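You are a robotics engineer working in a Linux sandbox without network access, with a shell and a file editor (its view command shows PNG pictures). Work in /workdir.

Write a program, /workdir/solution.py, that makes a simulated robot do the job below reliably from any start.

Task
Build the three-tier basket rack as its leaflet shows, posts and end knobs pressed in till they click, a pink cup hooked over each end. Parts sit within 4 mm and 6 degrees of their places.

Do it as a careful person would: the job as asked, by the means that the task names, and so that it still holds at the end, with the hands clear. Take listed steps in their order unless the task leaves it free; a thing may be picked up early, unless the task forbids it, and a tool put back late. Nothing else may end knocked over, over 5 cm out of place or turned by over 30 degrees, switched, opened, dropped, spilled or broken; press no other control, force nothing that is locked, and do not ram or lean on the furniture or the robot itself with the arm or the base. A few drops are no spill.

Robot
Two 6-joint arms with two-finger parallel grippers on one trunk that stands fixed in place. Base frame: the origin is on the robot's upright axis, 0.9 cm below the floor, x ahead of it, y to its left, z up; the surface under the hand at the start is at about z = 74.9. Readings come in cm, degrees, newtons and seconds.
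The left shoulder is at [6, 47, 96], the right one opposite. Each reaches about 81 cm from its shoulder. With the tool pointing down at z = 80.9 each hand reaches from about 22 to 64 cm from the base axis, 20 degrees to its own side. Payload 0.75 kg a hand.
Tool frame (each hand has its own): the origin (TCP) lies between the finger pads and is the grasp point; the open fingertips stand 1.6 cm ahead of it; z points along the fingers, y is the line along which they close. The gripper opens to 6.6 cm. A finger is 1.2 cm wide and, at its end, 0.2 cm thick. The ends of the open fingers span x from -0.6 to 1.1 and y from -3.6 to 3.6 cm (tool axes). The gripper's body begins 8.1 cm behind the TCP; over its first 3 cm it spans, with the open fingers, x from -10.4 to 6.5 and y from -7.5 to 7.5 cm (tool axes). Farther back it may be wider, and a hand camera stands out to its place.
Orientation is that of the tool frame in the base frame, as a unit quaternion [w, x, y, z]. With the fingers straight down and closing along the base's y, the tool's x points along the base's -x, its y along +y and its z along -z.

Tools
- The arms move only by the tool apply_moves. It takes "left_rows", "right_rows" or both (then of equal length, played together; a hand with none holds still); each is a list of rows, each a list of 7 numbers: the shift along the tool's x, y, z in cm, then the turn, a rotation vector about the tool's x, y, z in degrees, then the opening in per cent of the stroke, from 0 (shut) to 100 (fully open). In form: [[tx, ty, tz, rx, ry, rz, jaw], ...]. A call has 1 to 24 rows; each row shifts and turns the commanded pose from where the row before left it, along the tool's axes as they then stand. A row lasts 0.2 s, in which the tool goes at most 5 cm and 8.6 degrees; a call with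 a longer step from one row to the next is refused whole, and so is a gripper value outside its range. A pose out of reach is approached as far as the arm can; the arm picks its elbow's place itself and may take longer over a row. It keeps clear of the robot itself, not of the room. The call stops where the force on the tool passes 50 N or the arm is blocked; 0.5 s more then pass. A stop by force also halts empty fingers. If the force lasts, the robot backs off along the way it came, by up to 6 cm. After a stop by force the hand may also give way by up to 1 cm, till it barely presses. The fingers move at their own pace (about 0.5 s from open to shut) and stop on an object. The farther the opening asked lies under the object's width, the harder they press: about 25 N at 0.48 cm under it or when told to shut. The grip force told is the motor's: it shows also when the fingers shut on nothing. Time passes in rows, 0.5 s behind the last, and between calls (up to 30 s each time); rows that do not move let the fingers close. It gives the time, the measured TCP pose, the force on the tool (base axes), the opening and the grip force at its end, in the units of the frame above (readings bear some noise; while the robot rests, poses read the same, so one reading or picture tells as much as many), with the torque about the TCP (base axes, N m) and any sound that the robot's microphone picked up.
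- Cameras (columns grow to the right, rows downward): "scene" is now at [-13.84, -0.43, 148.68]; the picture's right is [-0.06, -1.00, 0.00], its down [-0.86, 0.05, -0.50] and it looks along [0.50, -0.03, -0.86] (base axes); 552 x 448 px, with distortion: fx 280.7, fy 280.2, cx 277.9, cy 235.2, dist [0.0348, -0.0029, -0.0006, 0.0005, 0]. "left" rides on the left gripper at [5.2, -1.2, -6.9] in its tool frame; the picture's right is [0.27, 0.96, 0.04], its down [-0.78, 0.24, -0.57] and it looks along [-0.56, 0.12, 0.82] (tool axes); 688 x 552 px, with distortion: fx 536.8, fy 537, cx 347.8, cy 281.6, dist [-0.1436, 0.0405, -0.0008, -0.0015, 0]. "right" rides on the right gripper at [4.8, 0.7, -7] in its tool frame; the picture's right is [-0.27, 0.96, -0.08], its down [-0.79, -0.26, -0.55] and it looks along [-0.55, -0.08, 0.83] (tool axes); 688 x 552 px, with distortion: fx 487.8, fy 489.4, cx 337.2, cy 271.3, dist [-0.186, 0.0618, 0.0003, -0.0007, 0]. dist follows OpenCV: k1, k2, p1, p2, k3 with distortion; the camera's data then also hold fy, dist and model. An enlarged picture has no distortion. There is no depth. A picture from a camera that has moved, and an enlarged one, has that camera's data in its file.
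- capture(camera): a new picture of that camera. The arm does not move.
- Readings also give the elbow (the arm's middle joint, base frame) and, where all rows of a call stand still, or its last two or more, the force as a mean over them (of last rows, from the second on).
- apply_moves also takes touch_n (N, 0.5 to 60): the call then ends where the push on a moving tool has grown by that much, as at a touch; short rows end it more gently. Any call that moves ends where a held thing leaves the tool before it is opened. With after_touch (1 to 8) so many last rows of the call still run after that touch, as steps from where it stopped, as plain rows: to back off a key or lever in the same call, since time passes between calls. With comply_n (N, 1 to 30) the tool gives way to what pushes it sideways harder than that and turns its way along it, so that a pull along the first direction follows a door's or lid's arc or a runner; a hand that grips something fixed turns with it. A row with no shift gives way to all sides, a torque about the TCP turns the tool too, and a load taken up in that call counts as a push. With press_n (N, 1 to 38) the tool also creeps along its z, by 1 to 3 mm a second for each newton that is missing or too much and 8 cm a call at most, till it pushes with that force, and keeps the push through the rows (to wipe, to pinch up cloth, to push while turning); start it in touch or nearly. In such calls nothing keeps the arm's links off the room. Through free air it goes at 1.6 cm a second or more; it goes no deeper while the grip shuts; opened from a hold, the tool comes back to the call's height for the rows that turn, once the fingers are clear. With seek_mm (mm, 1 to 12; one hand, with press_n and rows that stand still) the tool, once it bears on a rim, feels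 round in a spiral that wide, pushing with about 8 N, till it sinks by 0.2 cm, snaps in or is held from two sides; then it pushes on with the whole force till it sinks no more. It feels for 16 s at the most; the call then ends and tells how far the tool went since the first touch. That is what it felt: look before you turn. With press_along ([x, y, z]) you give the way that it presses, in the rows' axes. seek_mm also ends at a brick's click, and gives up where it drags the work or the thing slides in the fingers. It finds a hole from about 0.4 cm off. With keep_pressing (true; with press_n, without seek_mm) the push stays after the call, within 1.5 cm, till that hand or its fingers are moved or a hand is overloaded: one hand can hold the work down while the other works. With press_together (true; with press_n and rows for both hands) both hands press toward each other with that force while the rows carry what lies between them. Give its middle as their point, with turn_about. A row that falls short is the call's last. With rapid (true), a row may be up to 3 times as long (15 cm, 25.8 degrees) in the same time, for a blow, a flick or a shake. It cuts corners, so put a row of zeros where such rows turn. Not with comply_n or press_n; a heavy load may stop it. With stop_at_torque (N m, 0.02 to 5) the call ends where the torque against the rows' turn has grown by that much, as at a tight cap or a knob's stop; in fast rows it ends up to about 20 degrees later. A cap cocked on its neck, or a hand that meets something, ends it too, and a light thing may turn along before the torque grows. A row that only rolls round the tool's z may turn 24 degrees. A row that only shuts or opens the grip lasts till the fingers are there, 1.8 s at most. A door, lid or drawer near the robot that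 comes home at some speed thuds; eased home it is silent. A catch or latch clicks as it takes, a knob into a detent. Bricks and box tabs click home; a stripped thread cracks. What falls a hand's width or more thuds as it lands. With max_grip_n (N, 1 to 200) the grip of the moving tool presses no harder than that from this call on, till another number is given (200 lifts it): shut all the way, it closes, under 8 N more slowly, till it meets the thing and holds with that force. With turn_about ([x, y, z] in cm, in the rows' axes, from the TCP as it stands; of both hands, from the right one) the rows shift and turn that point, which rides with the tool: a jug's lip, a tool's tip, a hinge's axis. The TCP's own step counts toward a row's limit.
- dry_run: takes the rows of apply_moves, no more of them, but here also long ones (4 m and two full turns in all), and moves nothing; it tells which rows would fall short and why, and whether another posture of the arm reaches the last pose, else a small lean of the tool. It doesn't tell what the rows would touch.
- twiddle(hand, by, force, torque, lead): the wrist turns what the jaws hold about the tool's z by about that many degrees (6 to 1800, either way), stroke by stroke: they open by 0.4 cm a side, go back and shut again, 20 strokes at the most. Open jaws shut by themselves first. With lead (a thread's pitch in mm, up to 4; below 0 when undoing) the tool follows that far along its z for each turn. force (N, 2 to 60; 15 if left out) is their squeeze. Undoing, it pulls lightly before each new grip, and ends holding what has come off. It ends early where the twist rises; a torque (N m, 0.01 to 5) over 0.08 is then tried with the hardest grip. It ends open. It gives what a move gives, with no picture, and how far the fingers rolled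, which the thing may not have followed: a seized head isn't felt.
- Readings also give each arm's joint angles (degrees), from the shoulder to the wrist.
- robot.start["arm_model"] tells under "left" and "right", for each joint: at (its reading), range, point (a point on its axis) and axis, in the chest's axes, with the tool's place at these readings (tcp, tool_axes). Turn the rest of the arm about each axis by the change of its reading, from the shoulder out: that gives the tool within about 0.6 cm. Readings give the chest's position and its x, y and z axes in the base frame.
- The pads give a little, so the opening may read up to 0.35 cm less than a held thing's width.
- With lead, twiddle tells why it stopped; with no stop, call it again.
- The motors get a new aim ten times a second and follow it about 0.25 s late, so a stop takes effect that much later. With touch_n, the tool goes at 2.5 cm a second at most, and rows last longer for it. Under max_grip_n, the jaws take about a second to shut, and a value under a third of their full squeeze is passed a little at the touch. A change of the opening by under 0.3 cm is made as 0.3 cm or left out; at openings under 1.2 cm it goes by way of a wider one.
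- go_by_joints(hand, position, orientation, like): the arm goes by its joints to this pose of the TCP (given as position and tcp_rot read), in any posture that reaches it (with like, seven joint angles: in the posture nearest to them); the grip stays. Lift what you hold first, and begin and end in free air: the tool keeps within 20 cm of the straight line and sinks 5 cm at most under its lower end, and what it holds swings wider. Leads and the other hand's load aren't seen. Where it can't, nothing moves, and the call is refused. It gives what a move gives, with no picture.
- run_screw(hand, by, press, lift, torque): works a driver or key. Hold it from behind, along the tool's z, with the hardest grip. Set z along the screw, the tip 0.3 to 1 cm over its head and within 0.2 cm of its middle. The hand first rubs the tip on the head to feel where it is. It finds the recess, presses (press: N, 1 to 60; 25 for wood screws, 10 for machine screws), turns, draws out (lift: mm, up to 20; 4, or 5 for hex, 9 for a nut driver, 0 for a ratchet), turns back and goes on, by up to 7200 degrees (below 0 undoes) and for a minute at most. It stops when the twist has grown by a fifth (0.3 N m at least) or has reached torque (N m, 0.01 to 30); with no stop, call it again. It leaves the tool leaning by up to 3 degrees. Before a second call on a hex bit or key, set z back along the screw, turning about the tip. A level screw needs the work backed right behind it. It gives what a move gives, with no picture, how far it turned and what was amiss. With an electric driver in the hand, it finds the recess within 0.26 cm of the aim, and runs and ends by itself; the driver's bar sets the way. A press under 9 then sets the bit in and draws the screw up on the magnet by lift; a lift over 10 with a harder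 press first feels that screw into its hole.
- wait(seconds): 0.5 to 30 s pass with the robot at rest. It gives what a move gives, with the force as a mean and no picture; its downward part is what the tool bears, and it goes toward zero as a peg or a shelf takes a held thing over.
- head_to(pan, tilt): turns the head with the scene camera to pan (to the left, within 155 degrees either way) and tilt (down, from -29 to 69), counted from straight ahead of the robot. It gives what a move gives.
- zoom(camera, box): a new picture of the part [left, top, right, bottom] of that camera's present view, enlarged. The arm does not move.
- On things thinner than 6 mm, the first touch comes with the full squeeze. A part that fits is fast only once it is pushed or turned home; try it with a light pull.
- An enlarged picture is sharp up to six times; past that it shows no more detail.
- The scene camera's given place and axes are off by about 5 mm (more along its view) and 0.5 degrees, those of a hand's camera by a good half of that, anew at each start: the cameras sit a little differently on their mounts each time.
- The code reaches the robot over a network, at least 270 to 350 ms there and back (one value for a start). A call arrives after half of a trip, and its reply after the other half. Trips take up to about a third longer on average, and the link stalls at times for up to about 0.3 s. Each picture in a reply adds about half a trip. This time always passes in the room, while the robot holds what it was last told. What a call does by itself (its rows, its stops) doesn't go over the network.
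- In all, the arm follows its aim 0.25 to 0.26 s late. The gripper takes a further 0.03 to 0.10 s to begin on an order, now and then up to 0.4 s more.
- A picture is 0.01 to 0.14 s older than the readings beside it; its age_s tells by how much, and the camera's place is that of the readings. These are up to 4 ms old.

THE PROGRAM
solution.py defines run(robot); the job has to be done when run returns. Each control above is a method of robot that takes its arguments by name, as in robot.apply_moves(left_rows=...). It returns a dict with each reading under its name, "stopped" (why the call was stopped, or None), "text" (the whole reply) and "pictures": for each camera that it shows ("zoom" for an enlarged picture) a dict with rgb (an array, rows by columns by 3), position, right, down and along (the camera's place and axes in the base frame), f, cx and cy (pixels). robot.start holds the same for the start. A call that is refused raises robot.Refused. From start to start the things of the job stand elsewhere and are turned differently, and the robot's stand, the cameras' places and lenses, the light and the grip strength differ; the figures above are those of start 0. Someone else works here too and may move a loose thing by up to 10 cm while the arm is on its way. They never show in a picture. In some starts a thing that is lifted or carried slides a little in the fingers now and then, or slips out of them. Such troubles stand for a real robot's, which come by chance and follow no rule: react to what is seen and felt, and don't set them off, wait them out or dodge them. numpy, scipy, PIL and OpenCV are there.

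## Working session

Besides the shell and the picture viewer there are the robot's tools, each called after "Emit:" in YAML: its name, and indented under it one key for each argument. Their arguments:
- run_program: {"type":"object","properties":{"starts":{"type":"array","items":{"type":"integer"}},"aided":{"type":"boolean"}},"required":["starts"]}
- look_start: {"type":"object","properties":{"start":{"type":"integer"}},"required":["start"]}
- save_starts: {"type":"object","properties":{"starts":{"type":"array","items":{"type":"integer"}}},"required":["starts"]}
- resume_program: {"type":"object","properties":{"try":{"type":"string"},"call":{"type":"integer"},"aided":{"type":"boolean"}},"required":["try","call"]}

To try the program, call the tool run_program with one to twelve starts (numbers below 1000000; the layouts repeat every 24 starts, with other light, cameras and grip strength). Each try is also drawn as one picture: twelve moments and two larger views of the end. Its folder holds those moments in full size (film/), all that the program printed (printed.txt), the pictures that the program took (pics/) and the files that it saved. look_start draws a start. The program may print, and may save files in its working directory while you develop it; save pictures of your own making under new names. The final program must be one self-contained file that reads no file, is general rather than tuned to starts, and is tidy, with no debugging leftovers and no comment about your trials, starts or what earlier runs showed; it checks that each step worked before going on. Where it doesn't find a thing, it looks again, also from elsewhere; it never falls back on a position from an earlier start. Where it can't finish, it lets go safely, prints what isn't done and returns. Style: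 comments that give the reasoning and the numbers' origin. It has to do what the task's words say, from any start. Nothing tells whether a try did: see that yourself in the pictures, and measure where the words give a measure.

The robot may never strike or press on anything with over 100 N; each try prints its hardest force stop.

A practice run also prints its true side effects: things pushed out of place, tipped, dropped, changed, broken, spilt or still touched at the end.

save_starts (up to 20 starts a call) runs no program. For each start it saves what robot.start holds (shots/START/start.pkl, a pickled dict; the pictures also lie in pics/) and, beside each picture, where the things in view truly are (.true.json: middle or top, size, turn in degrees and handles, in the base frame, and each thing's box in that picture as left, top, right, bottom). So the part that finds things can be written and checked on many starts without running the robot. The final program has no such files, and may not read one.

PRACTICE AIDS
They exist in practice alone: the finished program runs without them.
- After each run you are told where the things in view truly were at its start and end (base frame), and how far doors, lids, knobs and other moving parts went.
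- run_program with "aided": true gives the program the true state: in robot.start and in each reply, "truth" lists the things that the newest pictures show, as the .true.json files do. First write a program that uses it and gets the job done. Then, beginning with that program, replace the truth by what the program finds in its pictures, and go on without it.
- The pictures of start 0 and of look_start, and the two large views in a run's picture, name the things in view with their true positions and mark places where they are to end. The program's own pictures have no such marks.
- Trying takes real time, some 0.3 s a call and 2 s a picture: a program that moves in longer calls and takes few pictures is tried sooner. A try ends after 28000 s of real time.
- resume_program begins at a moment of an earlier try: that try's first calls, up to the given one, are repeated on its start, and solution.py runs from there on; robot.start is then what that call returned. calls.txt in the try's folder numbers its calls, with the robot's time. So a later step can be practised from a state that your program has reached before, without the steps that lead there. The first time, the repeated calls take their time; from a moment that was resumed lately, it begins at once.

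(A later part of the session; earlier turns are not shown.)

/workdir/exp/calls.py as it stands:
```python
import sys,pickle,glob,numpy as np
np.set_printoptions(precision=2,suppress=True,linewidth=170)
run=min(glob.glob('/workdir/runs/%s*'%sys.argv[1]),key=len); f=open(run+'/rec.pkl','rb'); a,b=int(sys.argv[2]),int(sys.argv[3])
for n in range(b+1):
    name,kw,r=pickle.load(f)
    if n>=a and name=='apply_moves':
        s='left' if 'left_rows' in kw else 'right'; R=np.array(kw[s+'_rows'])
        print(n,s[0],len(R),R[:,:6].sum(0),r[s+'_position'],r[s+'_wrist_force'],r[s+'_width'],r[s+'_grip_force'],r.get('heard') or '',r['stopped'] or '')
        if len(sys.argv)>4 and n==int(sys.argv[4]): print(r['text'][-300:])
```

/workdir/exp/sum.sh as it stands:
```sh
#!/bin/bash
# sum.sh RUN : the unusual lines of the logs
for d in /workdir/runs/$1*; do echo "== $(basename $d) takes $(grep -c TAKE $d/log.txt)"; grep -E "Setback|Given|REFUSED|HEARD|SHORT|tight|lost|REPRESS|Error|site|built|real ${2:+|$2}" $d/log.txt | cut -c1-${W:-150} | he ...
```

View /tmp/m.png

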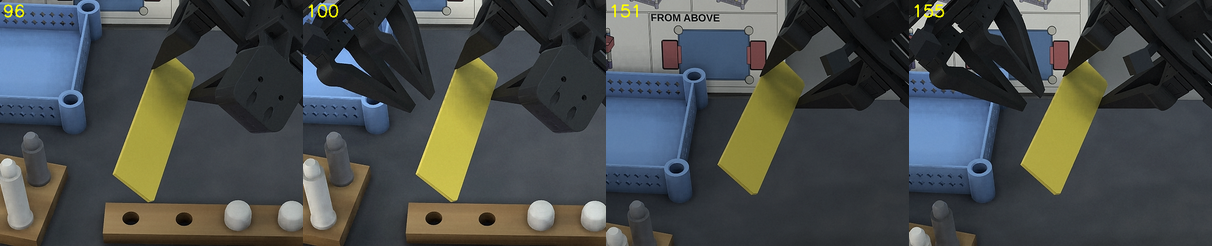

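Emit:
run_program:
  starts: [14,15,16,17,21,22,23,26,28,31,35,44]

```text
start 14: the program ran to its end; ended at 860 s after 428 calls; force stops 0; side effects: none; picture: runs/020_start14/film.png
truly, at the start (base frame, cm): purple rack basket middle [54.7, 1.7, 77.6], turned -83.0 degrees; green rack basket middle [58.7, 29.2, 77.2], turned 95.0 degrees; blue rack basket middle [64.9, -25.2, 77.2], turned 95.0 degrees; yellow divider middle [41.1, -21.8, 77.7], turned 104.0 degrees; yellow divider middle [44.7, -21.0, 77.7], turned 104.0 degrees; yellow divider middle [48.3, -20.1, 77.7], turned -76.0 degrees; yellow divider middle [51.9, -19.2, 77.7], turned 104.0 degrees; pink hanging cup middle [44.8, -37.0, 78.0], turned -7.0 degrees; pink hanging cup middle [52.1, -34.7, 78.0], turned -178.0 degrees; long white post middle [45.3, 26.9, 80.4], turned 42.0 degrees; short grey post middle [47.3, 16.4, 79.3], turned -176.0 degrees; white end knob middle [36.0, 9.7, 76.4], turned 101.0 degrees; long white post middle [41.1, 20.6, 80.4], turned 42.0 degrees; short grey post middle [46.3, 21.6, 79.3], turned 99.0 degrees; white end knob middle [40.6, -3.8, 77.1], turned 116.0 degrees; long white post middle [44.3, 32.1, 80.4], turned 21.0 degrees
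truly, at the end (base frame, cm): purple rack basket middle [55.6, 1.4, 77.6], turned -82.0 degrees; green rack basket middle [58.7, 29.2, 77.2], turned 95.0 degrees; blue rack basket middle [64.9, -25.2, 77.2], turned 95.0 degrees; yellow divider middle [41.1, -21.8, 77.7], turned 104.0 degrees; yellow divider middle [44.7, -21.0, 77.7], turned 104.0 degrees; yellow divider middle [48.3, -20.1, 77.7], turned -76.0 degrees; yellow divider middle [51.9, -19.2, 77.7], turned 104.0 degrees; pink hanging cup middle [44.8, -37.0, 78.0], turned -7.0 degrees; pink hanging cup middle [52.1, -34.7, 78.0], turned -178.0 degrees; long white post middle [45.3, 26.9, 80.4], turned 42.0 degrees; short grey post middle [47.3, 16.4, 79.3], turned -176.0 degrees; white end knob middle [26.7, 33.2, 75.4], turned -148.0 degrees; long white post middle [41.1, 20.6, 80.4], turned 42.0 degrees; short grey post middle [46.3, 21.6, 79.3], turned 99.0 degrees; white end knob middle [28.8, -29.5, 75.9], turned -5.0 degrees; long white post middle [44.3, 32.1, 80.4], turned 21.0 degrees
 purple (1), green (1), blue (1), cup (2), divider (4), long post (4), short post (4), knob (4).
 428 real 1500 cpu 235

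start 15: the program ran to its end; ended at 1894 s after 954 calls; force stops 0; side effects: none; picture: runs/020_start15/film.png
truly, at the start (base frame, cm): purple rack basket middle [56.0, -6.8, 78.1], turned -106.0 degrees; green rack basket middle [63.3, 19.9, 77.7], turned 99.0 degrees; blue rack basket middle [73.4, -38.3, 77.6], turned 176.0 degrees; yellow divider middle [42.3, -25.3, 78.2], turned -90.0 degrees; yellow divider middle [47.2, -25.3, 78.2], turned 91.0 degrees; yellow divider middle [49.0, -25.3, 78.2], turned 90.0 degrees; yellow divider middle [50.9, -25.7, 78.2], turned 88.0 degrees; pink hanging cup middle [44.6, -38.4, 78.4], turned -26.0 degrees; pink hanging cup middle [52.6, -39.2, 78.4], turned -9.0 degrees; long white post middle [45.3, 13.8, 80.6], turned -90.0 degrees; short grey post middle [50.1, 13.9, 79.6], turned -144.0 degrees; white end knob middle [38.5, 11.4, 76.2], turned -164.0 degrees; long white post middle [50.0, 28.3, 80.6], turned -95.0 degrees; short grey post middle [45.2, 23.5, 79.6], turned 93.0 degrees; white end knob middle [42.7, -7.6, 77.6], turned -129.0 degrees; long white post middle [50.0, 18.7, 80.6], turned -19.0 degrees
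truly, at the end (base frame, cm): purple rack basket middle [28.2, 2.1, 77.1], turned -89.0 degrees; green rack basket middle [28.2, 2.1, 87.7], turned 91.0 degrees; blue rack basket middle [28.2, 2.1, 95.9], turned -89.0 degrees; yellow divider middle [28.2, 5.1, 88.0], turned 1.0 degrees; yellow divider middle [28.3, -0.9, 77.8], turned 1.0 degrees; yellow divider middle [28.3, -0.9, 88.0], turned 1.0 degrees; yellow divider middle [28.2, 5.2, 77.8], turned -179.0 degrees; pink hanging cup middle [28.5, -9.2, 95.4], turned 91.0 degrees; pink hanging cup middle [27.9, 13.4, 95.4], turned -89.0 degrees; long white post middle [21.9, -7.3, 82.6], turned -119.0 degrees; white end knob middle [34.5, 11.5, 98.0], turned 35.0 degrees; long white post middle [21.5, 11.3, 82.6], turned -162.0 degrees; white end knob middle [34.9, -7.0, 98.0], turned 75.0 degrees; short grey post middle [21.9, -7.3, 91.8], turned -126.0 degrees; white end knob middle [21.9, -7.3, 98.0], turned -129.0 degrees; short grey post middle [21.5, 11.3, 91.8], turned -128.0 degrees
)]
 953    seated True [ 0.01  0.02  0.06  0.05  0.   -0.  ] [(1.0, 70)]
 953 The rack is built.
 954 real 2403 cpu 302

start 16: the program ran to its end; ended at 2176 s after 1166 calls; force stops 1, the hardest at 61 N; side effects: none; picture: runs/020_start16/film.png
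truly, at the start (base frame, cm): purple rack basket middle [55.3, 1.2, 76.4], turned -84.0 degrees; green rack basket middle [73.9, -29.2, 76.0], turned -122.0 degrees; blue rack basket middle [62.6, 29.2, 76.0], turned -83.0 degrees; yellow divider middle [47.8, -15.5, 76.5], turned 12.0 degrees; yellow divider middle [48.5, -19.0, 76.5], turned 12.0 degrees; yellow divider middle [49.2, -22.5, 76.5], turned 12.0 degrees; yellow divider middle [50.0, -26.1, 76.5], turned -168.0 degrees; pink hanging cup middle [47.3, -33.6, 76.7], turned -177.0 degrees; pink hanging cup middle [55.5, -35.8, 76.7], turned 169.0 degrees; long white post middle [48.7, 22.6, 79.1], turned 29.0 degrees; short grey post middle [43.9, 38.4, 75.1], turned 83.0 degrees; white end knob middle [37.0, 14.6, 74.2], turned -141.0 degrees; long white post middle [43.5, 22.7, 79.1], turned 98.0 degrees; short grey post middle [43.6, 27.9, 78.0], turned 117.0 degrees; white end knob middle [44.3, -3.2, 75.9], turned -141.0 degrees; long white post middle [43.4, 17.5, 79.1], turned 171.0 degrees
truly, at the end (base frame, cm): purple rack basket middle [29.2, 1.5, 75.4], turned -84.0 degrees; green rack basket middle [29.2, 1.5, 86.9], turned -84.0 degrees; blue rack basket middle [29.2, 1.5, 95.7], turned -84.0 degrees; yellow divider middle [28.8, 4.8, 76.1], turned 6.0 degrees; yellow divider middle [28.8, 4.8, 87.2], turned 6.0 degrees; yellow divider middle [29.5, -1.8, 76.1], turned 6.0 degrees; yellow divider middle [29.5, -1.8, 87.2], turned 6.0 degrees; pink hanging cup middle [28.0, 13.7, 95.1], turned -84.0 degrees; pink hanging cup middle [30.5, -10.7, 95.1], turned 96.0 degrees; white end knob middle [37.2, -7.7, 98.0], turned -173.0 degrees; long white post middle [23.3, -9.2, 81.4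], turned 51.0 degrees; white end knob middle [23.3, -9.2, 98.0], turned 67.0 degrees; short grey post middle [23.3, -9.2, 91.3], turned 19.0 degrees; white end knob middle [35.1, 12.2, 98.0], turned -161.0 degrees; long white post middle [21.2, 10.7, 81.4], turned 89.0 degrees; short grey post middle [21.1, 10.7, 91.3], turned -119.0 degrees
)]
1165    seated True [-0.   -0.    0.05  0.08 -0.02  0.  ] [(1.0, 78)]
1165 The rack is built.
1166 real 2834 cpu 311

start 17: the program ran to its end; ended at 1281 s after 704 calls; force stops 0; side effects: none; picture: runs/020_start17/film.png
truly, at the start (base frame, cm): purple rack basket middle [51.9, -3.1, 76.9], turned -90.0 degrees; green rack basket middle [69.0, -40.3, 76.5], turned -150.0 degrees; blue rack basket middle [60.4, 24.0, 76.5], turned 90.0 degrees; yellow divider middle [40.4, -24.3, 77.0], turned 93.0 degrees; yellow divider middle [43.8, -24.1, 77.0], turned 93.0 degrees; yellow divider middle [47.2, -23.9, 77.0], turned 93.0 degrees; yellow divider middle [50.6, -23.7, 77.0], turned 93.0 degrees; pink hanging cup middle [41.3, -36.1, 77.2], turned -178.0 degrees; pink hanging cup middle [48.5, -37.2, 77.2], turned 178.0 degrees; long white post middle [43.7, 13.6, 79.5], turned -141.0 degrees; short grey post middle [46.2, 24.3, 78.4], turned -13.0 degrees; white end knob middle [33.3, 5.3, 74.9], turned 157.0 degrees; long white post middle [42.6, 18.4, 79.5], turned -76.0 degrees; short grey post middle [41.4, 23.2, 78.4], turned -27.0 degrees; white end knob middle [40.1, -3.0, 76.4], turned 155.0 degrees; long white post middle [47.4, 19.5, 79.5], turned 113.0 degrees
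truly, at the end (base frame, cm): purple rack basket middle [26.5, 1.8, 76.0], turned -87.0 degrees; green rack basket middle [69.0, -40.3, 76.5], turned -150.0 degrees; blue rack basket middle [60.4, 24.0, 76.5], turned 90.0 degrees; yellow divider middle [26.6, -1.3, 76.6], turned 3.0 degrees; yellow divider middle [26.3, 4.9, 76.6], turned -177.0 degrees; yellow divider middle [47.2, -23.9, 77.0], turned 94.0 degrees; yellow divider middle [50.6, -23.7, 77.0], turned 93.0 degrees; pink hanging cup middle [41.3, -36.1, 77.2], turned -178.0 degrees; pink hanging cup middle [48.5, -37.2, 77.2], turned 178.0 degrees; long white post middle [29.1, 33.6, 78.3], turned -112.0 degrees; short grey post middle [46.2, 24.4, 78.4], turned -14.0 degrees; white end knob middle [23.6, 33.1, 75.3], turned -178.0 degrees; long white post middle [19.4, 10.9, 81.6], turned 0.0 degrees; short grey post middle [41.4, 23.3, 78.4], turned -27.0 degrees; white end knob middle [32.6, -29.4, 75.3], turned 177.0 degrees; long white post middle [33.5, -7.4, 81.6], turned 67.0 degrees
 Not fitted: green (1), blue (1), cup (2), divider (2), long post (1), short post (4), knob (4).
 704 real 1847 cpu 248

start 21: the program ran to its end; ended at 1793 s after 989 calls; force stops 0; side effects: none; picture: runs/020_start21/film.png
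truly, at the start (base frame, cm): purple rack basket middle [54.8, -6.6, 77.4], turned -95.0 degrees; green rack basket middle [69.9, -38.2, 77.0], turned -61.0 degrees; blue rack basket middle [58.4, 19.6, 77.0], turned -75.0 degrees; yellow divider middle [42.5, -27.9, 77.5], turned 96.0 degrees; yellow divider middle [45.0, -28.7, 77.5], turned 95.0 degrees; yellow divider middle [48.6, -28.4, 77.5], turned 95.0 degrees; yellow divider middle [50.8, -28.4, 77.5], turned 95.0 degrees; pink hanging cup middle [44.2, -43.4, 77.8], turned -167.0 degrees; pink hanging cup middle [52.2, -42.2, 77.8], turned -157.0 degrees; long white post middle [48.7, 8.7, 80.1], turned -87.0 degrees; short grey post middle [43.9, 7.0, 79.0], turned -161.0 degrees; white end knob middle [43.0, -16.9, 76.9], turned 109.0 degrees; long white post middle [42.2, 11.8, 80.1], turned 69.0 degrees; short grey post middle [45.2, 18.3, 79.0], turned 22.0 degrees; white end knob middle [42.0, -12.0, 76.9], turned 128.0 degrees; long white post middle [43.5, 23.2, 80.1], turned 136.0 degrees
truly, at the end (base frame, cm): purple rack basket middle [27.0, 2.2, 76.5], turned -88.0 degrees; green rack basket middle [27.1, 2.3, 87.7], turned 92.0 degrees; blue rack basket middle [27.1, 2.2, 96.4], turned -88.0 degrees; yellow divider middle [27.2, -1.0, 77.2], turned 2.0 degrees; yellow divider middle [26.9, 5.5, 88.0], turned -178.0 degrees; yellow divider middle [27.1, -1.0, 88.0], turned 2.0 degrees; yellow divider middle [27.0, 5.5, 77.2], turned -178.0 degrees; pink hanging cup middle [26.6, 14.2, 95.8], turned -88.0 degrees; pink hanging cup middle [27.6, -9.8, 95.8], turned 92.0 degrees; short grey post middle [19.8, 11.9, 92.0], turned -123.0 degrees; white end knob middle [34.3, -7.4, 98.6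], turned 109.0 degrees; long white post middle [19.8, 11.8, 82.3], turned 118.0 degrees; short grey post middle [20.5, -7.8, 92.0], turned -11.0 degrees; white end knob middle [20.6, -7.8, 98.6], turned 176.0 degrees; long white post middle [20.5, -7.8, 82.3], turned 89.0 degrees; white end knob middle [19.9, 11.8, 98.6], turned -48.0 degrees
)]
 988    seated True [ 0.01 -0.    0.03  0.05 -0.01  0.  ] [(1.0, 76)]
 988 The rack is built.
 989 real 2513 cpu 316

start 22: the program ran to its end; ended at 1943 s after 1040 calls; force stops 0; side effects: none; picture: runs/020_start22/film.png
truly, at the start (base frame, cm): purple rack basket middle [57.1, -4.2, 77.5], turned -97.0 degrees; green rack basket middle [67.1, -35.1, 77.1], turned -87.0 degrees; blue rack basket middle [64.4, 22.9, 77.1], turned 85.0 degrees; yellow divider middle [52.0, -25.5, 77.6], turned -94.0 degrees; yellow divider middle [49.5, -24.1, 77.6], turned -93.0 degrees; yellow divider middle [44.3, -23.4, 77.6], turned -95.0 degrees; yellow divider middle [41.9, -23.7, 77.6], turned -93.0 degrees; pink hanging cup middle [44.9, -38.8, 77.9], turned 179.0 degrees; pink hanging cup middle [53.9, -37.3, 77.9], turned 176.0 degrees; long white post middle [44.1, 14.0, 80.3], turned -66.0 degrees; short grey post middle [49.5, 13.3, 79.2], turned 78.0 degrees; white end knob middle [35.8, 10.4, 75.3], turned -144.0 degrees; long white post middle [44.8, 19.4, 80.3], turned -50.0 degrees; short grey post middle [50.2, 18.7, 79.2], turned -17.0 degrees; white end knob middle [43.8, -6.2, 77.0], turned -91.0 degrees; long white post middle [45.5, 24.8, 80.3], turned -179.0 degrees
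truly, at the end (base frame, cm): purple rack basket middle [28.5, 1.9, 76.6], turned -88.0 degrees; green rack basket middle [28.4, 1.9, 88.6], turned -88.0 degrees; blue rack basket middle [28.4, 1.9, 97.8], turned 91.0 degrees; yellow divider middle [28.5, -1.5, 77.3], turned -179.0 degrees; yellow divider middle [28.6, -1.6, 88.9], turned -178.0 degrees; yellow divider middle [28.4, 5.4, 77.3], turned 1.0 degrees; yellow divider middle [28.3, 5.3, 88.9], turned 2.0 degrees; pink hanging cup middle [28.2, 14.8, 97.3], turned -89.0 degrees; pink hanging cup middle [28.7, -11.0, 97.3], turned 91.0 degrees; white end knob middle [35.5, 12.6, 100.3], turned -11.0 degrees; long white post middle [20.8, 12.2, 82.8], turned -9.0 degrees; short grey post middle [21.3, -8.8, 93.2], turned -23.0 degrees; white end knob middle [36.0, -8.4, 100.3], turned -91.0 degrees; white end knob middle [21.3, -8.8, 100.3], turned -26.0 degrees; long white post middle [21.4, -8.8, 82.8], turned 93.0 degrees; short grey post middle [20.8, 12.2, 93.2], turned 161.0 degrees
)]
1039    seated True [ 0.    0.02  0.08  0.06 -0.01  0.  ] [(1.0, 88)]
1039 The rack is built.
1040 real 2658 cpu 338

start 23: the program ran to its end; ended at 1641 s after 894 calls; force stops 0; side effects: none; picture: runs/020_start23/film.png
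truly, at the start (base frame, cm): purple rack basket middle [59.3, -4.7, 77.1], turned -79.0 degrees; green rack basket middle [74.1, -34.6, 76.8], turned 95.0 degrees; blue rack basket middle [65.9, 21.9, 76.8], turned -97.0 degrees; yellow divider middle [44.3, -24.4, 77.2], turned -91.0 degrees; yellow divider middle [47.7, -24.4, 77.2], turned 89.0 degrees; yellow divider middle [51.1, -24.5, 77.2], turned 89.0 degrees; yellow divider middle [54.5, -24.5, 77.2], turned -91.0 degrees; pink hanging cup middle [44.4, -37.7, 77.5], turned -167.0 degrees; pink hanging cup middle [57.4, -38.2, 77.5], turned 6.0 degrees; long white post middle [48.0, 15.1, 79.7], turned 17.0 degrees; short grey post middle [52.5, 25.2, 78.6], turned -45.0 degrees; white end knob middle [46.1, 8.4, 76.0], turned 116.0 degrees; long white post middle [47.8, 20.0, 79.7], turned -118.0 degrees; short grey post middle [52.7, 20.3, 78.6], turned -64.0 degrees; white end knob middle [45.7, -6.0, 76.7], turned -115.0 degrees; long white post middle [52.9, 15.4, 79.7], turned 56.0 degrees
truly, at the end (base frame, cm): purple rack basket middle [28.2, 1.9, 76.2], turned -89.0 degrees; green rack basket middle [28.2, 2.0, 86.9], turned 91.0 degrees; blue rack basket middle [28.2, 2.0, 95.2], turned -89.0 degrees; yellow divider middle [28.2, -1.1, 76.8], turned -179.0 degrees; yellow divider middle [28.1, 5.1, 76.8], turned 1.0 degrees; yellow divider middle [28.2, 5.1, 87.2], turned -179.0 degrees; yellow divider middle [28.2, -1.1, 87.2], turned -179.0 degrees; pink hanging cup middle [28.3, -9.5, 94.7], turned 91.0 degrees; pink hanging cup middle [28.0, 13.6, 94.7], turned -89.0 degrees; short grey post middle [21.5, 11.3, 91.1], turned -63.0 degrees; white end knob middle [34.7, 11.6, 97.4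], turned 56.0 degrees; white end knob middle [21.7, -7.5, 97.4], turned 60.0 degrees; long white post middle [21.7, -7.6, 81.7], turned 8.0 degrees; short grey post middle [21.7, -7.5, 91.1], turned -79.0 degrees; white end knob middle [34.9, -7.3, 97.4], turned -19.0 degrees; long white post middle [21.5, 11.3, 81.7], turned -119.0 degrees
)]
 893    seated True [ 0.01  0.01  0.06  0.03 -0.03  0.  ] [(1.0, 71)]
 893 The rack is built.
 894 real 2108 cpu 242

start 26: the program ran to its end; ended at 1681 s after 924 calls; force stops 0; side effects: none; picture: runs/020_start26/film.png
truly, at the start (base frame, cm): purple rack basket middle [60.9, -4.5, 76.8], turned -93.0 degrees; green rack basket middle [69.9, 20.3, 76.4], turned 88.0 degrees; blue rack basket middle [67.9, -30.6, 76.4], turned 85.0 degrees; yellow divider middle [56.2, -24.6, 76.9], turned -95.0 degrees; yellow divider middle [52.4, -24.2, 76.9], turned -95.0 degrees; yellow divider middle [48.6, -23.9, 76.9], turned -95.0 degrees; yellow divider middle [44.8, -23.5, 76.9], turned -95.0 degrees; pink hanging cup middle [41.9, -38.4, 77.1], turned -75.0 degrees; pink hanging cup middle [53.5, -37.8, 77.2], turned -174.0 degrees; long white post middle [49.0, 12.8, 79.7], turned 14.0 degrees; short grey post middle [49.9, 18.2, 78.5], turned 64.0 degrees; white end knob middle [47.4, -12.5, 76.3], turned -54.0 degrees; long white post middle [54.4, 12.0, 79.7], turned 48.0 degrees; short grey post middle [55.3, 17.4, 78.5], turned -6.0 degrees; white end knob middle [47.7, -7.2, 76.3], turned 24.0 degrees; long white post middle [50.7, 23.7, 79.7], turned 138.0 degrees
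truly, at the end (base frame, cm): purple rack basket middle [29.7, 1.3, 75.9], turned -93.0 degrees; green rack basket middle [29.6, 1.3, 87.9], turned 87.0 degrees; blue rack basket middle [29.6, 1.4, 97.3], turned 87.0 degrees; yellow divider middle [29.9, 4.8, 76.6], turned 177.0 degrees; yellow divider middle [29.4, -2.1, 88.3], turned 177.0 degrees; yellow divider middle [29.8, 4.8, 88.3], turned -3.0 degrees; yellow divider middle [29.5, -2.2, 76.6], turned 177.0 degrees; pink hanging cup middle [30.4, 14.3, 96.7], turned -93.0 degrees; pink hanging cup middle [28.8, -11.6, 96.7], turned 87.0 degrees; white end knob middle [21.6, -8.8, 99.7], turned 4.0 degrees; short grey post middle [21.7, -8.9, 92.6], turned -68.0 degrees; white end knob middle [36.4, -9.6, 99.7], turned -39.0 degrees; long white post middle [22.8, 12.3, 82.1], turned 89.0 degrees; white end knob middle [22.7, 12.3, 99.7], turned 32.0 degrees; long white post middle [21.7, -8.9, 82.1], turned 160.0 degrees; short grey post middle [22.8, 12.3, 92.6], turned -63.0 degrees
)]
 923    seated True [-0.    0.02  0.05 -0.02  0.02  0.  ] [(1.0, 80)]
 923 The rack is built.
 924 real 2245 cpu 273

start 28: the program ran to its end; ended at 1807 s after 950 calls; force stops 0; side effects: none; picture: runs/020_start28/film.png
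truly, at the start (base frame, cm): purple rack basket middle [59.7, -6.9, 77.3], turned -91.0 degrees; green rack basket middle [68.1, -43.2, 76.9], turned 96.0 degrees; blue rack basket middle [68.4, 18.7, 76.9], turned -89.0 degrees; yellow divider middle [55.1, -27.1, 77.4], turned -93.0 degrees; yellow divider middle [52.9, -26.8, 77.4], turned -92.0 degrees; yellow divider middle [49.1, -26.7, 77.4], turned -92.0 degrees; yellow divider middle [46.8, -25.6, 77.4], turned -93.0 degrees; pink hanging cup middle [45.1, -39.6, 77.7], turned 178.0 degrees; pink hanging cup middle [53.1, -40.6, 77.7], turned -3.0 degrees; long white post middle [49.2, 16.5, 80.1], turned 156.0 degrees; short grey post middle [48.7, 21.9, 79.0], turned -111.0 degrees; white end knob middle [47.5, 6.0, 76.0], turned 87.0 degrees; long white post middle [55.1, 11.6, 80.1], turned -171.0 degrees; short grey post middle [53.7, 27.8, 79.0], turned -98.0 degrees; white end knob middle [46.6, -9.2, 76.8], turned 170.0 degrees; long white post middle [49.7, 11.1, 80.1], turned 162.0 degrees
truly, at the end (base frame, cm): purple rack basket middle [30.8, 2.0, 76.4], turned -91.0 degrees; green rack basket middle [30.8, 2.0, 88.3], turned 89.0 degrees; blue rack basket middle [30.8, 2.0, 97.5], turned -91.0 degrees; yellow divider middle [30.9, 5.4, 77.1], turned 179.0 degrees; yellow divider middle [30.7, -1.5, 88.6], turned 179.0 degrees; yellow divider middle [30.8, 5.4, 88.6], turned -1.0 degrees; yellow divider middle [30.8, -1.5, 77.1], turned 179.0 degrees; pink hanging cup middle [30.1, -10.8, 96.9], turned 89.0 degrees; pink hanging cup middle [31.0, 14.8, 96.9], turned -91.0 degrees; long white post middle [23.7, 12.5, 82.5], turned 126.0 degrees; short grey post middle [23.7, 12.6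, 92.9], turned -149.0 degrees; white end knob middle [38.3, 12.3, 99.9], turned 67.0 degrees; short grey post middle [23.3, -8.3, 92.9], turned 176.0 degrees; white end knob middle [23.3, -8.3, 99.9], turned -59.0 degrees; white end knob middle [37.9, -8.6, 99.9], turned -105.0 degrees; long white post middle [23.3, -8.3, 82.5], turned -81.0 degrees
)]
 949    seated True [ 0.01  0.02  0.08  0.05  0.01 -0.  ] [(1.0, 86)]
 949 The rack is built.
 950 real 2410 cpu 290

start 31: the program ran to its end; ended at 565 s after 245 calls; force stops 0; side effects: rack bottom is still touched; picture: runs/020_start31/film.png
truly, at the start (base frame, cm): purple rack basket middle [52.2, -2.7, 77.5], turned -81.0 degrees; green rack basket middle [67.9, -33.1, 77.1], turned 109.0 degrees; blue rack basket middle [60.4, 22.6, 77.1], turned -89.0 degrees; yellow divider middle [40.5, -25.9, 77.6], turned 94.0 degrees; yellow divider middle [43.9, -25.7, 77.6], turned 94.0 degrees; yellow divider middle [48.3, -24.0, 77.6], turned 93.0 degrees; yellow divider middle [50.7, -25.2, 77.6], turned 94.0 degrees; pink hanging cup middle [40.6, -37.9, 77.8], turned -108.0 degrees; pink hanging cup middle [50.1, -39.0, 77.8], turned 42.0 degrees; long white post middle [40.7, 24.1, 80.0], turned -100.0 degrees; short grey post middle [41.9, 14.4, 79.0], turned 93.0 degrees; white end knob middle [32.9, 5.1, 75.4], turned -167.0 degrees; long white post middle [41.3, 19.3, 80.0], turned -83.0 degrees; short grey post middle [46.2, 19.9, 79.0], turned 10.0 degrees; white end knob middle [40.5, -8.0, 77.0], turned -6.0 degrees; long white post middle [46.8, 15.0, 80.0], turned -62.0 degrees
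truly, at the end (base frame, cm): purple rack basket middle [26.8, 3.2, 114.7], turned -86.0 degrees; green rack basket middle [67.9, -33.1, 77.1], turned 109.0 degrees; blue rack basket middle [60.4, 22.6, 77.1], turned -89.0 degrees; yellow divider middle [40.5, -25.9, 77.6], turned 94.0 degrees; yellow divider middle [43.9, -25.7, 77.6], turned 94.0 degrees; yellow divider middle [48.3, -24.0, 77.6], turned 93.0 degrees; yellow divider middle [50.7, -25.2, 77.6], turned 94.0 degrees; pink hanging cup middle [40.6, -37.9, 77.8], turned -108.0 degrees; pink hanging cup middle [50.1, -39.0, 77.8], turned 42.0 degrees; long white post middle [40.7, 24.1, 80.0], turned -100.0 degrees; short grey post middle [41.9, 14.4, 79.0], turned 93.0 degrees; white end knob middle [30.6, 8.4, 75.4], turned 44.0 degrees; long white post middle [41.3, 19.3, 80.0], turned -83.0 degrees; short grey post middle [46.2, 19.9, 79.0], turned 10.0 degrees; white end knob middle [40.5, -8.1, 77.0], turned -6.0 degrees; long white post middle [46.8, 15.0, 80.0], turned -62.0 degrees
 purple (1), green (1), blue (1), cup (2), divider (4), long post (4), short post (4), knob (4).
 245 real 1129 cpu 183

start 35: the program ran to its end; ended at 1771 s after 954 calls; force stops 0; side effects: none; picture: runs/020_start35/film.png
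truly, at the start (base frame, cm): purple rack basket middle [52.5, -5.7, 77.9], turned -91.0 degrees; green rack basket middle [58.8, 17.6, 77.5], turned 82.0 degrees; blue rack basket middle [66.9, -33.8, 77.5], turned 170.0 degrees; yellow divider middle [39.2, -27.4, 78.0], turned -88.0 degrees; yellow divider middle [44.0, -25.8, 78.0], turned 88.0 degrees; yellow divider middle [46.0, -27.2, 78.0], turned 92.0 degrees; yellow divider middle [49.5, -27.1, 78.0], turned 92.0 degrees; pink hanging cup middle [40.7, -39.3, 78.2], turned 176.0 degrees; pink hanging cup middle [49.2, -41.9, 78.2], turned 20.0 degrees; long white post middle [45.4, 9.5, 80.5], turned -36.0 degrees; short grey post middle [40.5, 10.4, 79.4], turned 137.0 degrees; white end knob middle [33.7, 1.0, 75.8], turned -149.0 degrees; long white post middle [41.5, 15.3, 80.5], turned -90.0 degrees; short grey post middle [46.3, 14.3, 79.4], turned 83.0 degrees; white end knob middle [39.7, -11.6, 77.4], turned 83.0 degrees; long white post middle [42.4, 20.1, 80.5], turned 131.0 degrees
truly, at the end (base frame, cm): purple rack basket middle [26.9, 1.5, 77.0], turned -90.0 degrees; green rack basket middle [26.9, 1.5, 87.8], turned 90.0 degrees; blue rack basket middle [26.9, 1.5, 96.2], turned -90.0 degrees; yellow divider middle [26.8, 4.7, 77.6], turned 0.0 degrees; yellow divider middle [26.9, -1.7, 77.6], turned 0.0 degrees; yellow divider middle [26.8, 4.6, 88.1], turned -180.0 degrees; yellow divider middle [26.8, -1.6, 88.1], turned 0.0 degrees; pink hanging cup middle [26.9, 13.1, 95.7], turned -90.0 degrees; pink hanging cup middle [27.1, -10.1, 95.7], turned 90.0 degrees; long white post middle [20.2, -8.0, 82.6], turned -75.0 degrees; white end knob middle [33.5, 11.0, 98.4], turned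 176.0 degrees; short grey post middle [20.2, 11.0, 92.0], turned 69.0 degrees; white end knob middle [20.3, -8.0, 98.4], turned -150.0 degrees; white end knob middle [33.6, -8.0, 98.4], turned 49.0 degrees; long white post middle [20.2, 11.0, 82.6], turned 106.0 degrees; short grey post middle [20.2, -8.0, 92.0], turned -139.0 degrees
)]
 953    seated True [-0.01 -0.    0.05  0.    0.03 -0.  ] [(1.0, 72)]
 953 The rack is built.
 954 real 2521 cpu 315

start 44: the program ran to its end; ended at 1841 s after 989 calls; force stops 0; side effects: none; picture: runs/020_start44/film.png
truly, at the start (base frame, cm): purple rack basket middle [53.3, -3.6, 77.7], turned -92.0 degrees; green rack basket middle [65.4, -36.4, 77.3], turned 114.0 degrees; blue rack basket middle [60.9, 20.8, 77.3], turned -96.0 degrees; yellow divider middle [40.4, -23.2, 77.8], turned 91.0 degrees; yellow divider middle [45.6, -22.9, 77.8], turned 90.0 degrees; yellow divider middle [47.3, -23.1, 77.8], turned 91.0 degrees; yellow divider middle [50.7, -23.0, 77.8], turned -89.0 degrees; pink hanging cup middle [41.6, -37.5, 78.0], turned -12.0 degrees; pink hanging cup middle [49.1, -37.0, 78.0], turned 173.0 degrees; long white post middle [48.0, 19.9, 80.3], turned 31.0 degrees; short grey post middle [47.1, 15.0, 79.2], turned 89.0 degrees; white end knob middle [30.2, 14.3, 75.6], turned -24.0 degrees; long white post middle [43.1, 20.8, 80.3], turned -151.0 degrees; short grey post middle [42.2, 15.9, 79.2], turned 97.0 degrees; white end knob middle [40.6, -6.6, 77.2], turned 0.0 degrees; long white post middle [49.8, 29.6, 80.3], turned -52.0 degrees
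truly, at the end (base frame, cm): purple rack basket middle [27.3, 1.5, 76.7], turned -88.0 degrees; green rack basket middle [27.3, 1.5, 87.6], turned 92.0 degrees; blue rack basket middle [27.3, 1.4, 96.0], turned -88.0 degrees; yellow divider middle [27.2, 4.6, 77.4], turned -178.0 degrees; yellow divider middle [27.4, -1.7, 77.4], turned 2.0 degrees; yellow divider middle [27.2, 4.6, 87.9], turned -178.0 degrees; yellow divider middle [27.4, -1.7, 87.9], turned -178.0 degrees; pink hanging cup middle [26.8, 13.1, 95.5], turned -88.0 degrees; pink hanging cup middle [27.6, -10.2, 95.5], turned 92.0 degrees; white end knob middle [33.6, 11.2, 98.2], turned -51.0 degrees; long white post middle [20.3, 10.8, 82.4], turned -121.0 degrees; short grey post middle [20.3, 10.8, 91.8], turned 50.0 degrees; white end knob middle [20.9, -8.3, 98.2], turned 72.0 degrees; short grey post middle [20.9, -8.3, 91.8], turned 15.0 degrees; white end knob middle [34.3, -7.9, 98.2], turned -153.0 degrees; long white post middle [21.0, -8.3, 82.4], turned 163.0 degrees

 988    seated True [-0.06  0.05 -0.05  0.13 -1.99 -0.06] [(0.98, 223)]
 988 The rack is built.
 989 real 2501 cpu 321
```

```bash
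cd /workdir; for s in 14 17 31; do W=120 N=14 exp/sum.sh 020_start$s; done; exp/lg 020_start28 860 960 'down|lifted' | cut -c1-130 | grep -A12 "centre" | head -24
```

```text
== 020_start14 takes 12
  73 site [26.34  1.98 78.93] strip 19.5 spare 2.6
 191    tight route -2.5 [2.29, -0.55]
 191 Setback: there is no clear way for the left arm
 223    tight route -2.5 [2.08, -0.55]
 223 Setback: there is no clear way for the left arm
 255    tight route -2.5 [2.3, -0.55]
 255 Setback: there is no clear way for the left arm
 285    tight route -2.5 [2.25, -0.55]
 285 Setback: there is no clear way for the left arm
 320    tight route -2.5 [2.38, -0.55]
 320 Setback: there is no clear way for the left arm
 350    tight route -2.5 [2.58, -0.55]
 350 Setback: there is no clear way for the right arm
 382    tight route -2.5 [2.84, -0.55]
== 020_start17 takes 16
  74 site [27.02  2.   78.16] strip 19.7 spare 4.1
 384 Setback: the rack is not seen
 427 Setback: the rack is not seen
 471 Setback: the rack is not seen
 516 Setback: the rack is not seen
 554 Setback: the rack is not seen
 601 Setback: the rack is not seen
 641 Setback: the rack is not seen
 688 Setback: the rack is not seen
 703 Given up, since the rack is not seen. Not fitted: green (1), blue (1), cup (2), divider (2), long post (1), short p
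 704 real 1847 cpu 248
== 020_start31 takes 4
  76 site [26.44  1.99 78.67] strip 19.3 spare 3.8
 159 Setback: the purple basket does not stand flat on its site
 168    lost knob [43.86  5.65 75.88]
 237 Setback: the purple does not go into its seat
 238    tight route -2.5 [0.32, -0.07]
 238 Setback: there is no clear way for the left arm
 239    tight route -2.5 [4, -0.07]
 239 Setback: there is no clear way for the left arm
 240    tight route -2.5 [4, -0.07]
 240 Setback: there is no clear way for the left arm
 241    tight route -2.5 [4, -0.07]
 241 Setback: there is no clear way for the left arm
 242    tight route -2.5 [4, -0.07]
 242 Setback: there is no clear way for the left arm
 883 centre 0.08 0.26
 888 rack [0. -0.01 0.] [(0.78, 287)]
 888 seated True [-0.09 0.39 -0.12 0.05 -2.08 -0.07] [(0.88, 96), (0.95, 239)]
 888 TAKE cup t=1694.5 right cost 0.19 open 2.2 tilt 16 [52.53 -40.56 77.49] -> [29.19 2.15 101.17] [2. 31. 99. 21. 50. -99.]
 892 seen [-0.37 0.13 0.14] [0.11 0.1 0.27] [(0.98, 148), (0.99, 212)]
 897 at pick [0.02 0.02 0.15] [-0.02 0.16 0.12] [4.2 -0.6 4.7]
 898 shut 0.23 0.2
 904 held [-0.09 0.05 0.02 0.21 -1.33 -0.27] [(0.86, 89), (0.72, 116)]
 904 rack [-0.01 0.04 -0.05] [(0.95, 19), (0.73, 223)]
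 907 aligned 2 [0.1 0.38] 2.59 [10.3 23.1 5.]
 915 rack [-0. -0.03 -0.01] [(0.82, 71), (0.69, 237)]
 915 seated False [0.04 0.08 0. -0.04 0.04 -0.08] [(0.96, 155), (0.97, 188)]
 915 TAKE cup t=1743.1 left cost 0.20 open 2.2 tilt 16 [29.64 2.2 98.61] -> [29.84 15.33 99.49] [-62. 17. 78. -8. 71. 31.]
--
 941 centre 0.01 0.19
 946 rack [0. -0. 0.] [(0.79, 264)]
 946 seated True [-0.07 0. -0.05 0.18 -2.39 0.04] [(0.97, 164), (0.96, 226)]
 948 rack [0.01 0. -0.] [(0.77, 266)]
 949 rack [0.01 -0. 0.04] [(0.78, 266)]
 949 seated True [-0.11 0.27 -0.25 -0.01 -1.66 -0.08] [(0.96, 245)]
 949 rack [0. -0. 0.] [(0.78, 266)]
 949 seated True [-0.08 0.01 -0.05 -0.11 -2.25 0.15] [(0.99, 226)]
 949 rack [0. -0. -0.] [(0.78, 266)]
 949 seated True [-0.01 0. 0.04 0. -0.02 0.] [(1.0, 80)]
```

```bash
cd /workdir && exp/lg 016_start4 0 0; exp/lg 020_start28 845 884 'lifted' | cut -c1-130 | tail -16;  python3 exp/calls.py 020_start28 880 887; grep -h -A3 "centre" runs/020*/log.txt | grep "centre\|seated" | cut -c1-75 | paste - - | tr -s ' '
```

```text
 856 press [-0.11 -0.14 -0.] -2.46 [9.2 9.6 34.5] 12
 858 TAKE cup t=1646.8 right cost 0.10 open 1.5 tilt 0 [44.34 -39.5 77.65] -> [29.29 -11.17 99.5] [11. 28. 104. -0. 48. -77.]
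 862 seen [-0.19 -0.01 -0.05] [-0.2 -0.36 0.38] [(0.89, 92), (0.99, 269)]
 867 at pick [-0.23 0.15 -0.12] [-0.23 -0.16 -0.51] [-6.7 -0.8 3.7]
 868 shut 0.23 0.2
 873 held [0.11 -0.16 -0.18 -0.5 -0.01 0.47] [(0.87, 56), (0.83, 222)]
 873 rack [0.03 -0.01 0.01] [(0.75, 313)]
 876 held [-0.02 -0.17 -0.18 -0.39 0.53 0.05] [(0.97, 39), (0.74, 214)]
 876 rack [0. -0.01 0.03] [(0.75, 313)]
 878 aligned 2 [0.1 1.97] 0.0 [2.2 0.4 7.3]
 879 down [0.11 1.48] 0.04 -0.8 12
 880 down [0.08 0.95] 0.13 -2.3 12
 881 down [0.03 0.25] 0.03 -0.8 12
 883 held [0.01 -0. 0.01 -0.09 0.11 0.13] [(1.0, 39), (0.8, 181)]
 883 rack [0.07 -0.04 0.05] [(0.82, 266)]
 883 centre 0.08 0.26
880 r 2 [ 0.07 -0.1   0.43 -0.01  0.13 -0.01] [29.99, -12.79, 99.93] [1.9, 2.9, 4.7] 0.23 24.5  
881 r 3 [-0.05 -0.03  0.81  0.01  0.01 -0.03] [30.05, -12.77, 99.22] [0.9, 1.7, 6.2] 0.23 24.0  
884 r 3 [0. 0. 0. 0. 0. 0.] [30.1, -12.78, 99.22] [1.8, 2.7, 6.5] 2.23 0.1  
885 r 5 [-0.14  0.17 -4.4  -1.59 -1.43  0.02] [30.02, -12.87, 101.62] [-0.6, -0.6, -8.5] 2.23 0.0  
886 r 5 [-0.14  0.06 -3.3  -0.2  -0.26  0.17] [30.06, -12.83, 105.08] [0.5, 2.0, -6.7] 2.23 0.1  
 888 centre 0.1 0.1	 893 seated True [-0.05 0.08 0. -0.14 -2.29 0.06] [(0.93, 198), (0.
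 945 centre -0.1 0.22	 950 seated True [-0.03 -0.08 -0.01 0.05 -2.41 -0.18] [(0.99, 196), (0.
1098 centre 0.03 0.01	1103 seated True [-0.16 -0.11 -0.2 0.11 -0.49 0.06] [(0.67, 143), (0.
1157 centre 0.07 0.2	1162 seated True [-0.1 0.1 -0.11 0.1 -2.55 -0.11] [(0.99, 184), (0.
 921 centre 0.07 0.23	 926 seated True [-0.08 -0.09 -0.08 -0.05 -2.08 -0.11] [(0.89, 110), (0.
 980 centre -0.04 0.02	 985 seated True [-0.08 -0.04 -0.1 -0.02 -2.45 -0.05] [(0.98, 177), (0.
 972 centre 0.08 0.17	 977 seated True [-0.09 -0.08 -0.13 -0.07 -2.09 -0.04] [(0.89, 130), (0.
1031 centre 0.08 0.08	1036 seated True [-0.06 0.07 -0.02 0.13 -2.51 -0.1 ] [(0.97, 220), (0.
 828 centre 0.03 0.14	 833 seated True [-0.1 0. -0.13 0.06 -1.53 -0.21] [(0.86, 117), (0.
 885 centre -0.05 0.16	 890 seated True [-0.08 -0.06 -0.06 0.06 -2.37 -0.06] [(0.99, 158), (0.
 856 centre 0.03 0.21	 861 seated True [-0.05 0.06 -0.07 0.12 -2. 0.1 ] [(0.92, 126), (0.
 915 centre 0.06 0.13	 920 seated True [-0.04 0.06 -0.06 0.15 -3.29 -0.42] [(0.96, 220), (0.
 883 centre 0.08 0.26	 888 seated True [-0.09 0.39 -0.12 0.05 -2.08 -0.07] [(0.88, 96), (0.9
 941 centre 0.01 0.19	 946 seated True [-0.07 0. -0.05 0.18 -2.39 0.04] [(0.97, 164), (0.
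 885 centre -0.05 0.2	 890 seated True [-0.03 -0.08 0.06 -0.02 -1.75 0.01] [(0.9, 81), (0.96
 945 centre 0.06 0.11	 950 seated True [-0.07 0.04 -0.05 0.06 -2.4 -0.12] [(0.99, 147), (0.
 921 centre 0.02 0.11	 926 seated True [-0.07 0.05 -0.04 0.16 -2.07 -0.13] [(0.84, 129), (0.
 980 centre -0.09 0.12	 985 seated True [-0.08 -0.07 -0.09 0.11 -2.4 -0.03] [(0.94, 180), (0.
```

```bash
cd /workdir && for d in runs/01[56]* runs/020*; do s=${d##*start}; echo "$((s%24)) $s $(grep -m2 verge $d/log.txt | sed 's/\[ */[/; s/[][]//g' | awk '{printf "%s %.1f | ",$3,$6}') $(grep -m1 ' site' $d/log.txt | cut -c6-) $(grep 'cal ' $d/log.txt | tail -1 | awk '{print $NF}')"; done | sort -n | tr -s ' '; grep -h "seated True" runs/020*/log.txt | sed 's/\[ */[/; s/[][]//g' | awk '{z=$6-0.15; if(z<0)z=0; printf "%.2f\n", sqrt($4*$4+$5*$5+z*z)}' | sort -n | tail -12 | tr '\n' ' '
```

```text
0 0 38.25 5.4 | 17.22 -179.9 | site [27.54 1.99 79.33] strip 20.9 spare 5.3 0.9494
1 1 40.02 7.2 | 17.25 -179.6 | site [28.39 1.97 79.36] strip 22.6 spare 6.4 0.9831
2 2 44.72 -2.2 | 18.92 178.1 | site [29.74 2. 78.26] strip 25.8 spare 8.3 1.0582
2 26 44.73 -2.3 | 18.81 177.7 | site [29.72 2. 78.24] strip 25.9 spare 8.4 1.058
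3 3 39.44 -0.3 | 16.85 -179.8 | site [28.16 2. 78.11] strip 22.6 spare 6.9 0.9515
4 28 42.96 -1.3 | 17.09 179.1 | site [29.56 2. 78.84] strip 25.9 spare 8.6 1.0439
4 4 43.1 -2.2 | 18.96 -179.5 | 1.0443
4 4 43.83 -1.1 | 16.92 178.9 | site [29.58 2. 78.72] strip 26.9 spare 9.6 1.0504
5 5 40.84 1.2 | 17.1 178.8 | site [28.93 2. 79.32] strip 23.7 spare 7.4 0.9902
6 6 38.25 5.8 | 17.58 -179.8 | site [27.71 1.98 78.81] strip 20.6 spare 4.6 0.9684
7 31 36.29 4.0 | 16.89 -179.8 | site [26.44 1.99 78.67] strip 19.3 spare 3.8 0.9426
7 7 36.42 4.0 | 16.93 -179.7 | site [26.53 1.99 78.71] strip 19.4 spare 3.9 0.9445
7 7 36.74 4.3 | 18.91 -180.0 | 0.9446
8 8 38.74 6.1 | 17.4 -179.8 | site [27.85 1.98 77.67] strip 21.2 spare 5.3 0.9675
9 9 37.3 -1.0 | 16.43 179.9 | site [26.9 2. 78.36] strip 20.9 spare 3.4 1.0578
9 9 37.41 -0.9 | 19.08 179.5 | 1.0581
10 10 38.15 4.7 | 17.2 179.3 | site [27.51 1.99 79.05] strip 20.9 spare 3.9 1.0272
11 11 37.3 1.6 | 18.05 179.8 | site [27.62 2. 79.16] strip 19.2 spare 3.5 0.951
11 35 37.26 1.7 | 18.05 179.9 | site [27.6 2. 79.04] strip 19.2 spare 3.5 0.9525
12 12 39.2 5.4 | 17.3 179.8 | site [28.06 1.99 78.75] strip 21.8 spare 4.7 1.039
13 13 37.1 0.4 | 17.21 -179.8 | site [27.14 2. 79.39] strip 19.9 spare 4.6 0.9265
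14 14 36.43 6.4 | 16.72 179.9 | site [26.34 1.98 78.93] strip 19.5 spare 2.6 1.0287
15 15 39.89 0.4 | 17.09 179.9 | site [28.47 2. 79.45] strip 22.8 spare 7.6 0.9272
16 16 40.74 5.3 | 16.51 -179.9 | site [28.45 1.99 77.81] strip 24.1 spare 7.6 1.0021
17 17 36.99 3.3 | 17.29 -179.8 | site [27.02 2. 78.16] strip 19.7 spare 4.1 0.9456
18 18 38.62 6.1 | 17.48 179.5 | site [27.84 1.98 78.8 ] strip 21.0 spare 4.4 1.0095
19 19 39.19 -4.4 | 16.84 -179.7 | site [28.17 2. 78.83] strip 22.3 spare 5.2 1.0364
20 20 37.82 1.2 | 18.96 -180.0 | 0.9553
20 44 37.77 0.9 | 17.37 179.1 | site [27.54 2. 78.98] strip 20.4 spare 4.6 0.9551
21 21 37.28 5.0 | 17.3 179.9 | site [27.11 1.99 78.57] strip 19.9 spare 3.7 0.9834
22 22 39.96 1.8 | 16.87 -179.5 | site [28.35 2. 79.15] strip 23.1 spare 5.7 1.0531
23 23 42.49 -0.8 | 17.4 179.7 | site [28.72 2. 78.28] strip 25.1 spare 9.5 0.9437
0.14 0.14 0.16 0.17 0.17 0.18 0.18 0.19 0.21 0.25 0.29 0.40 
```

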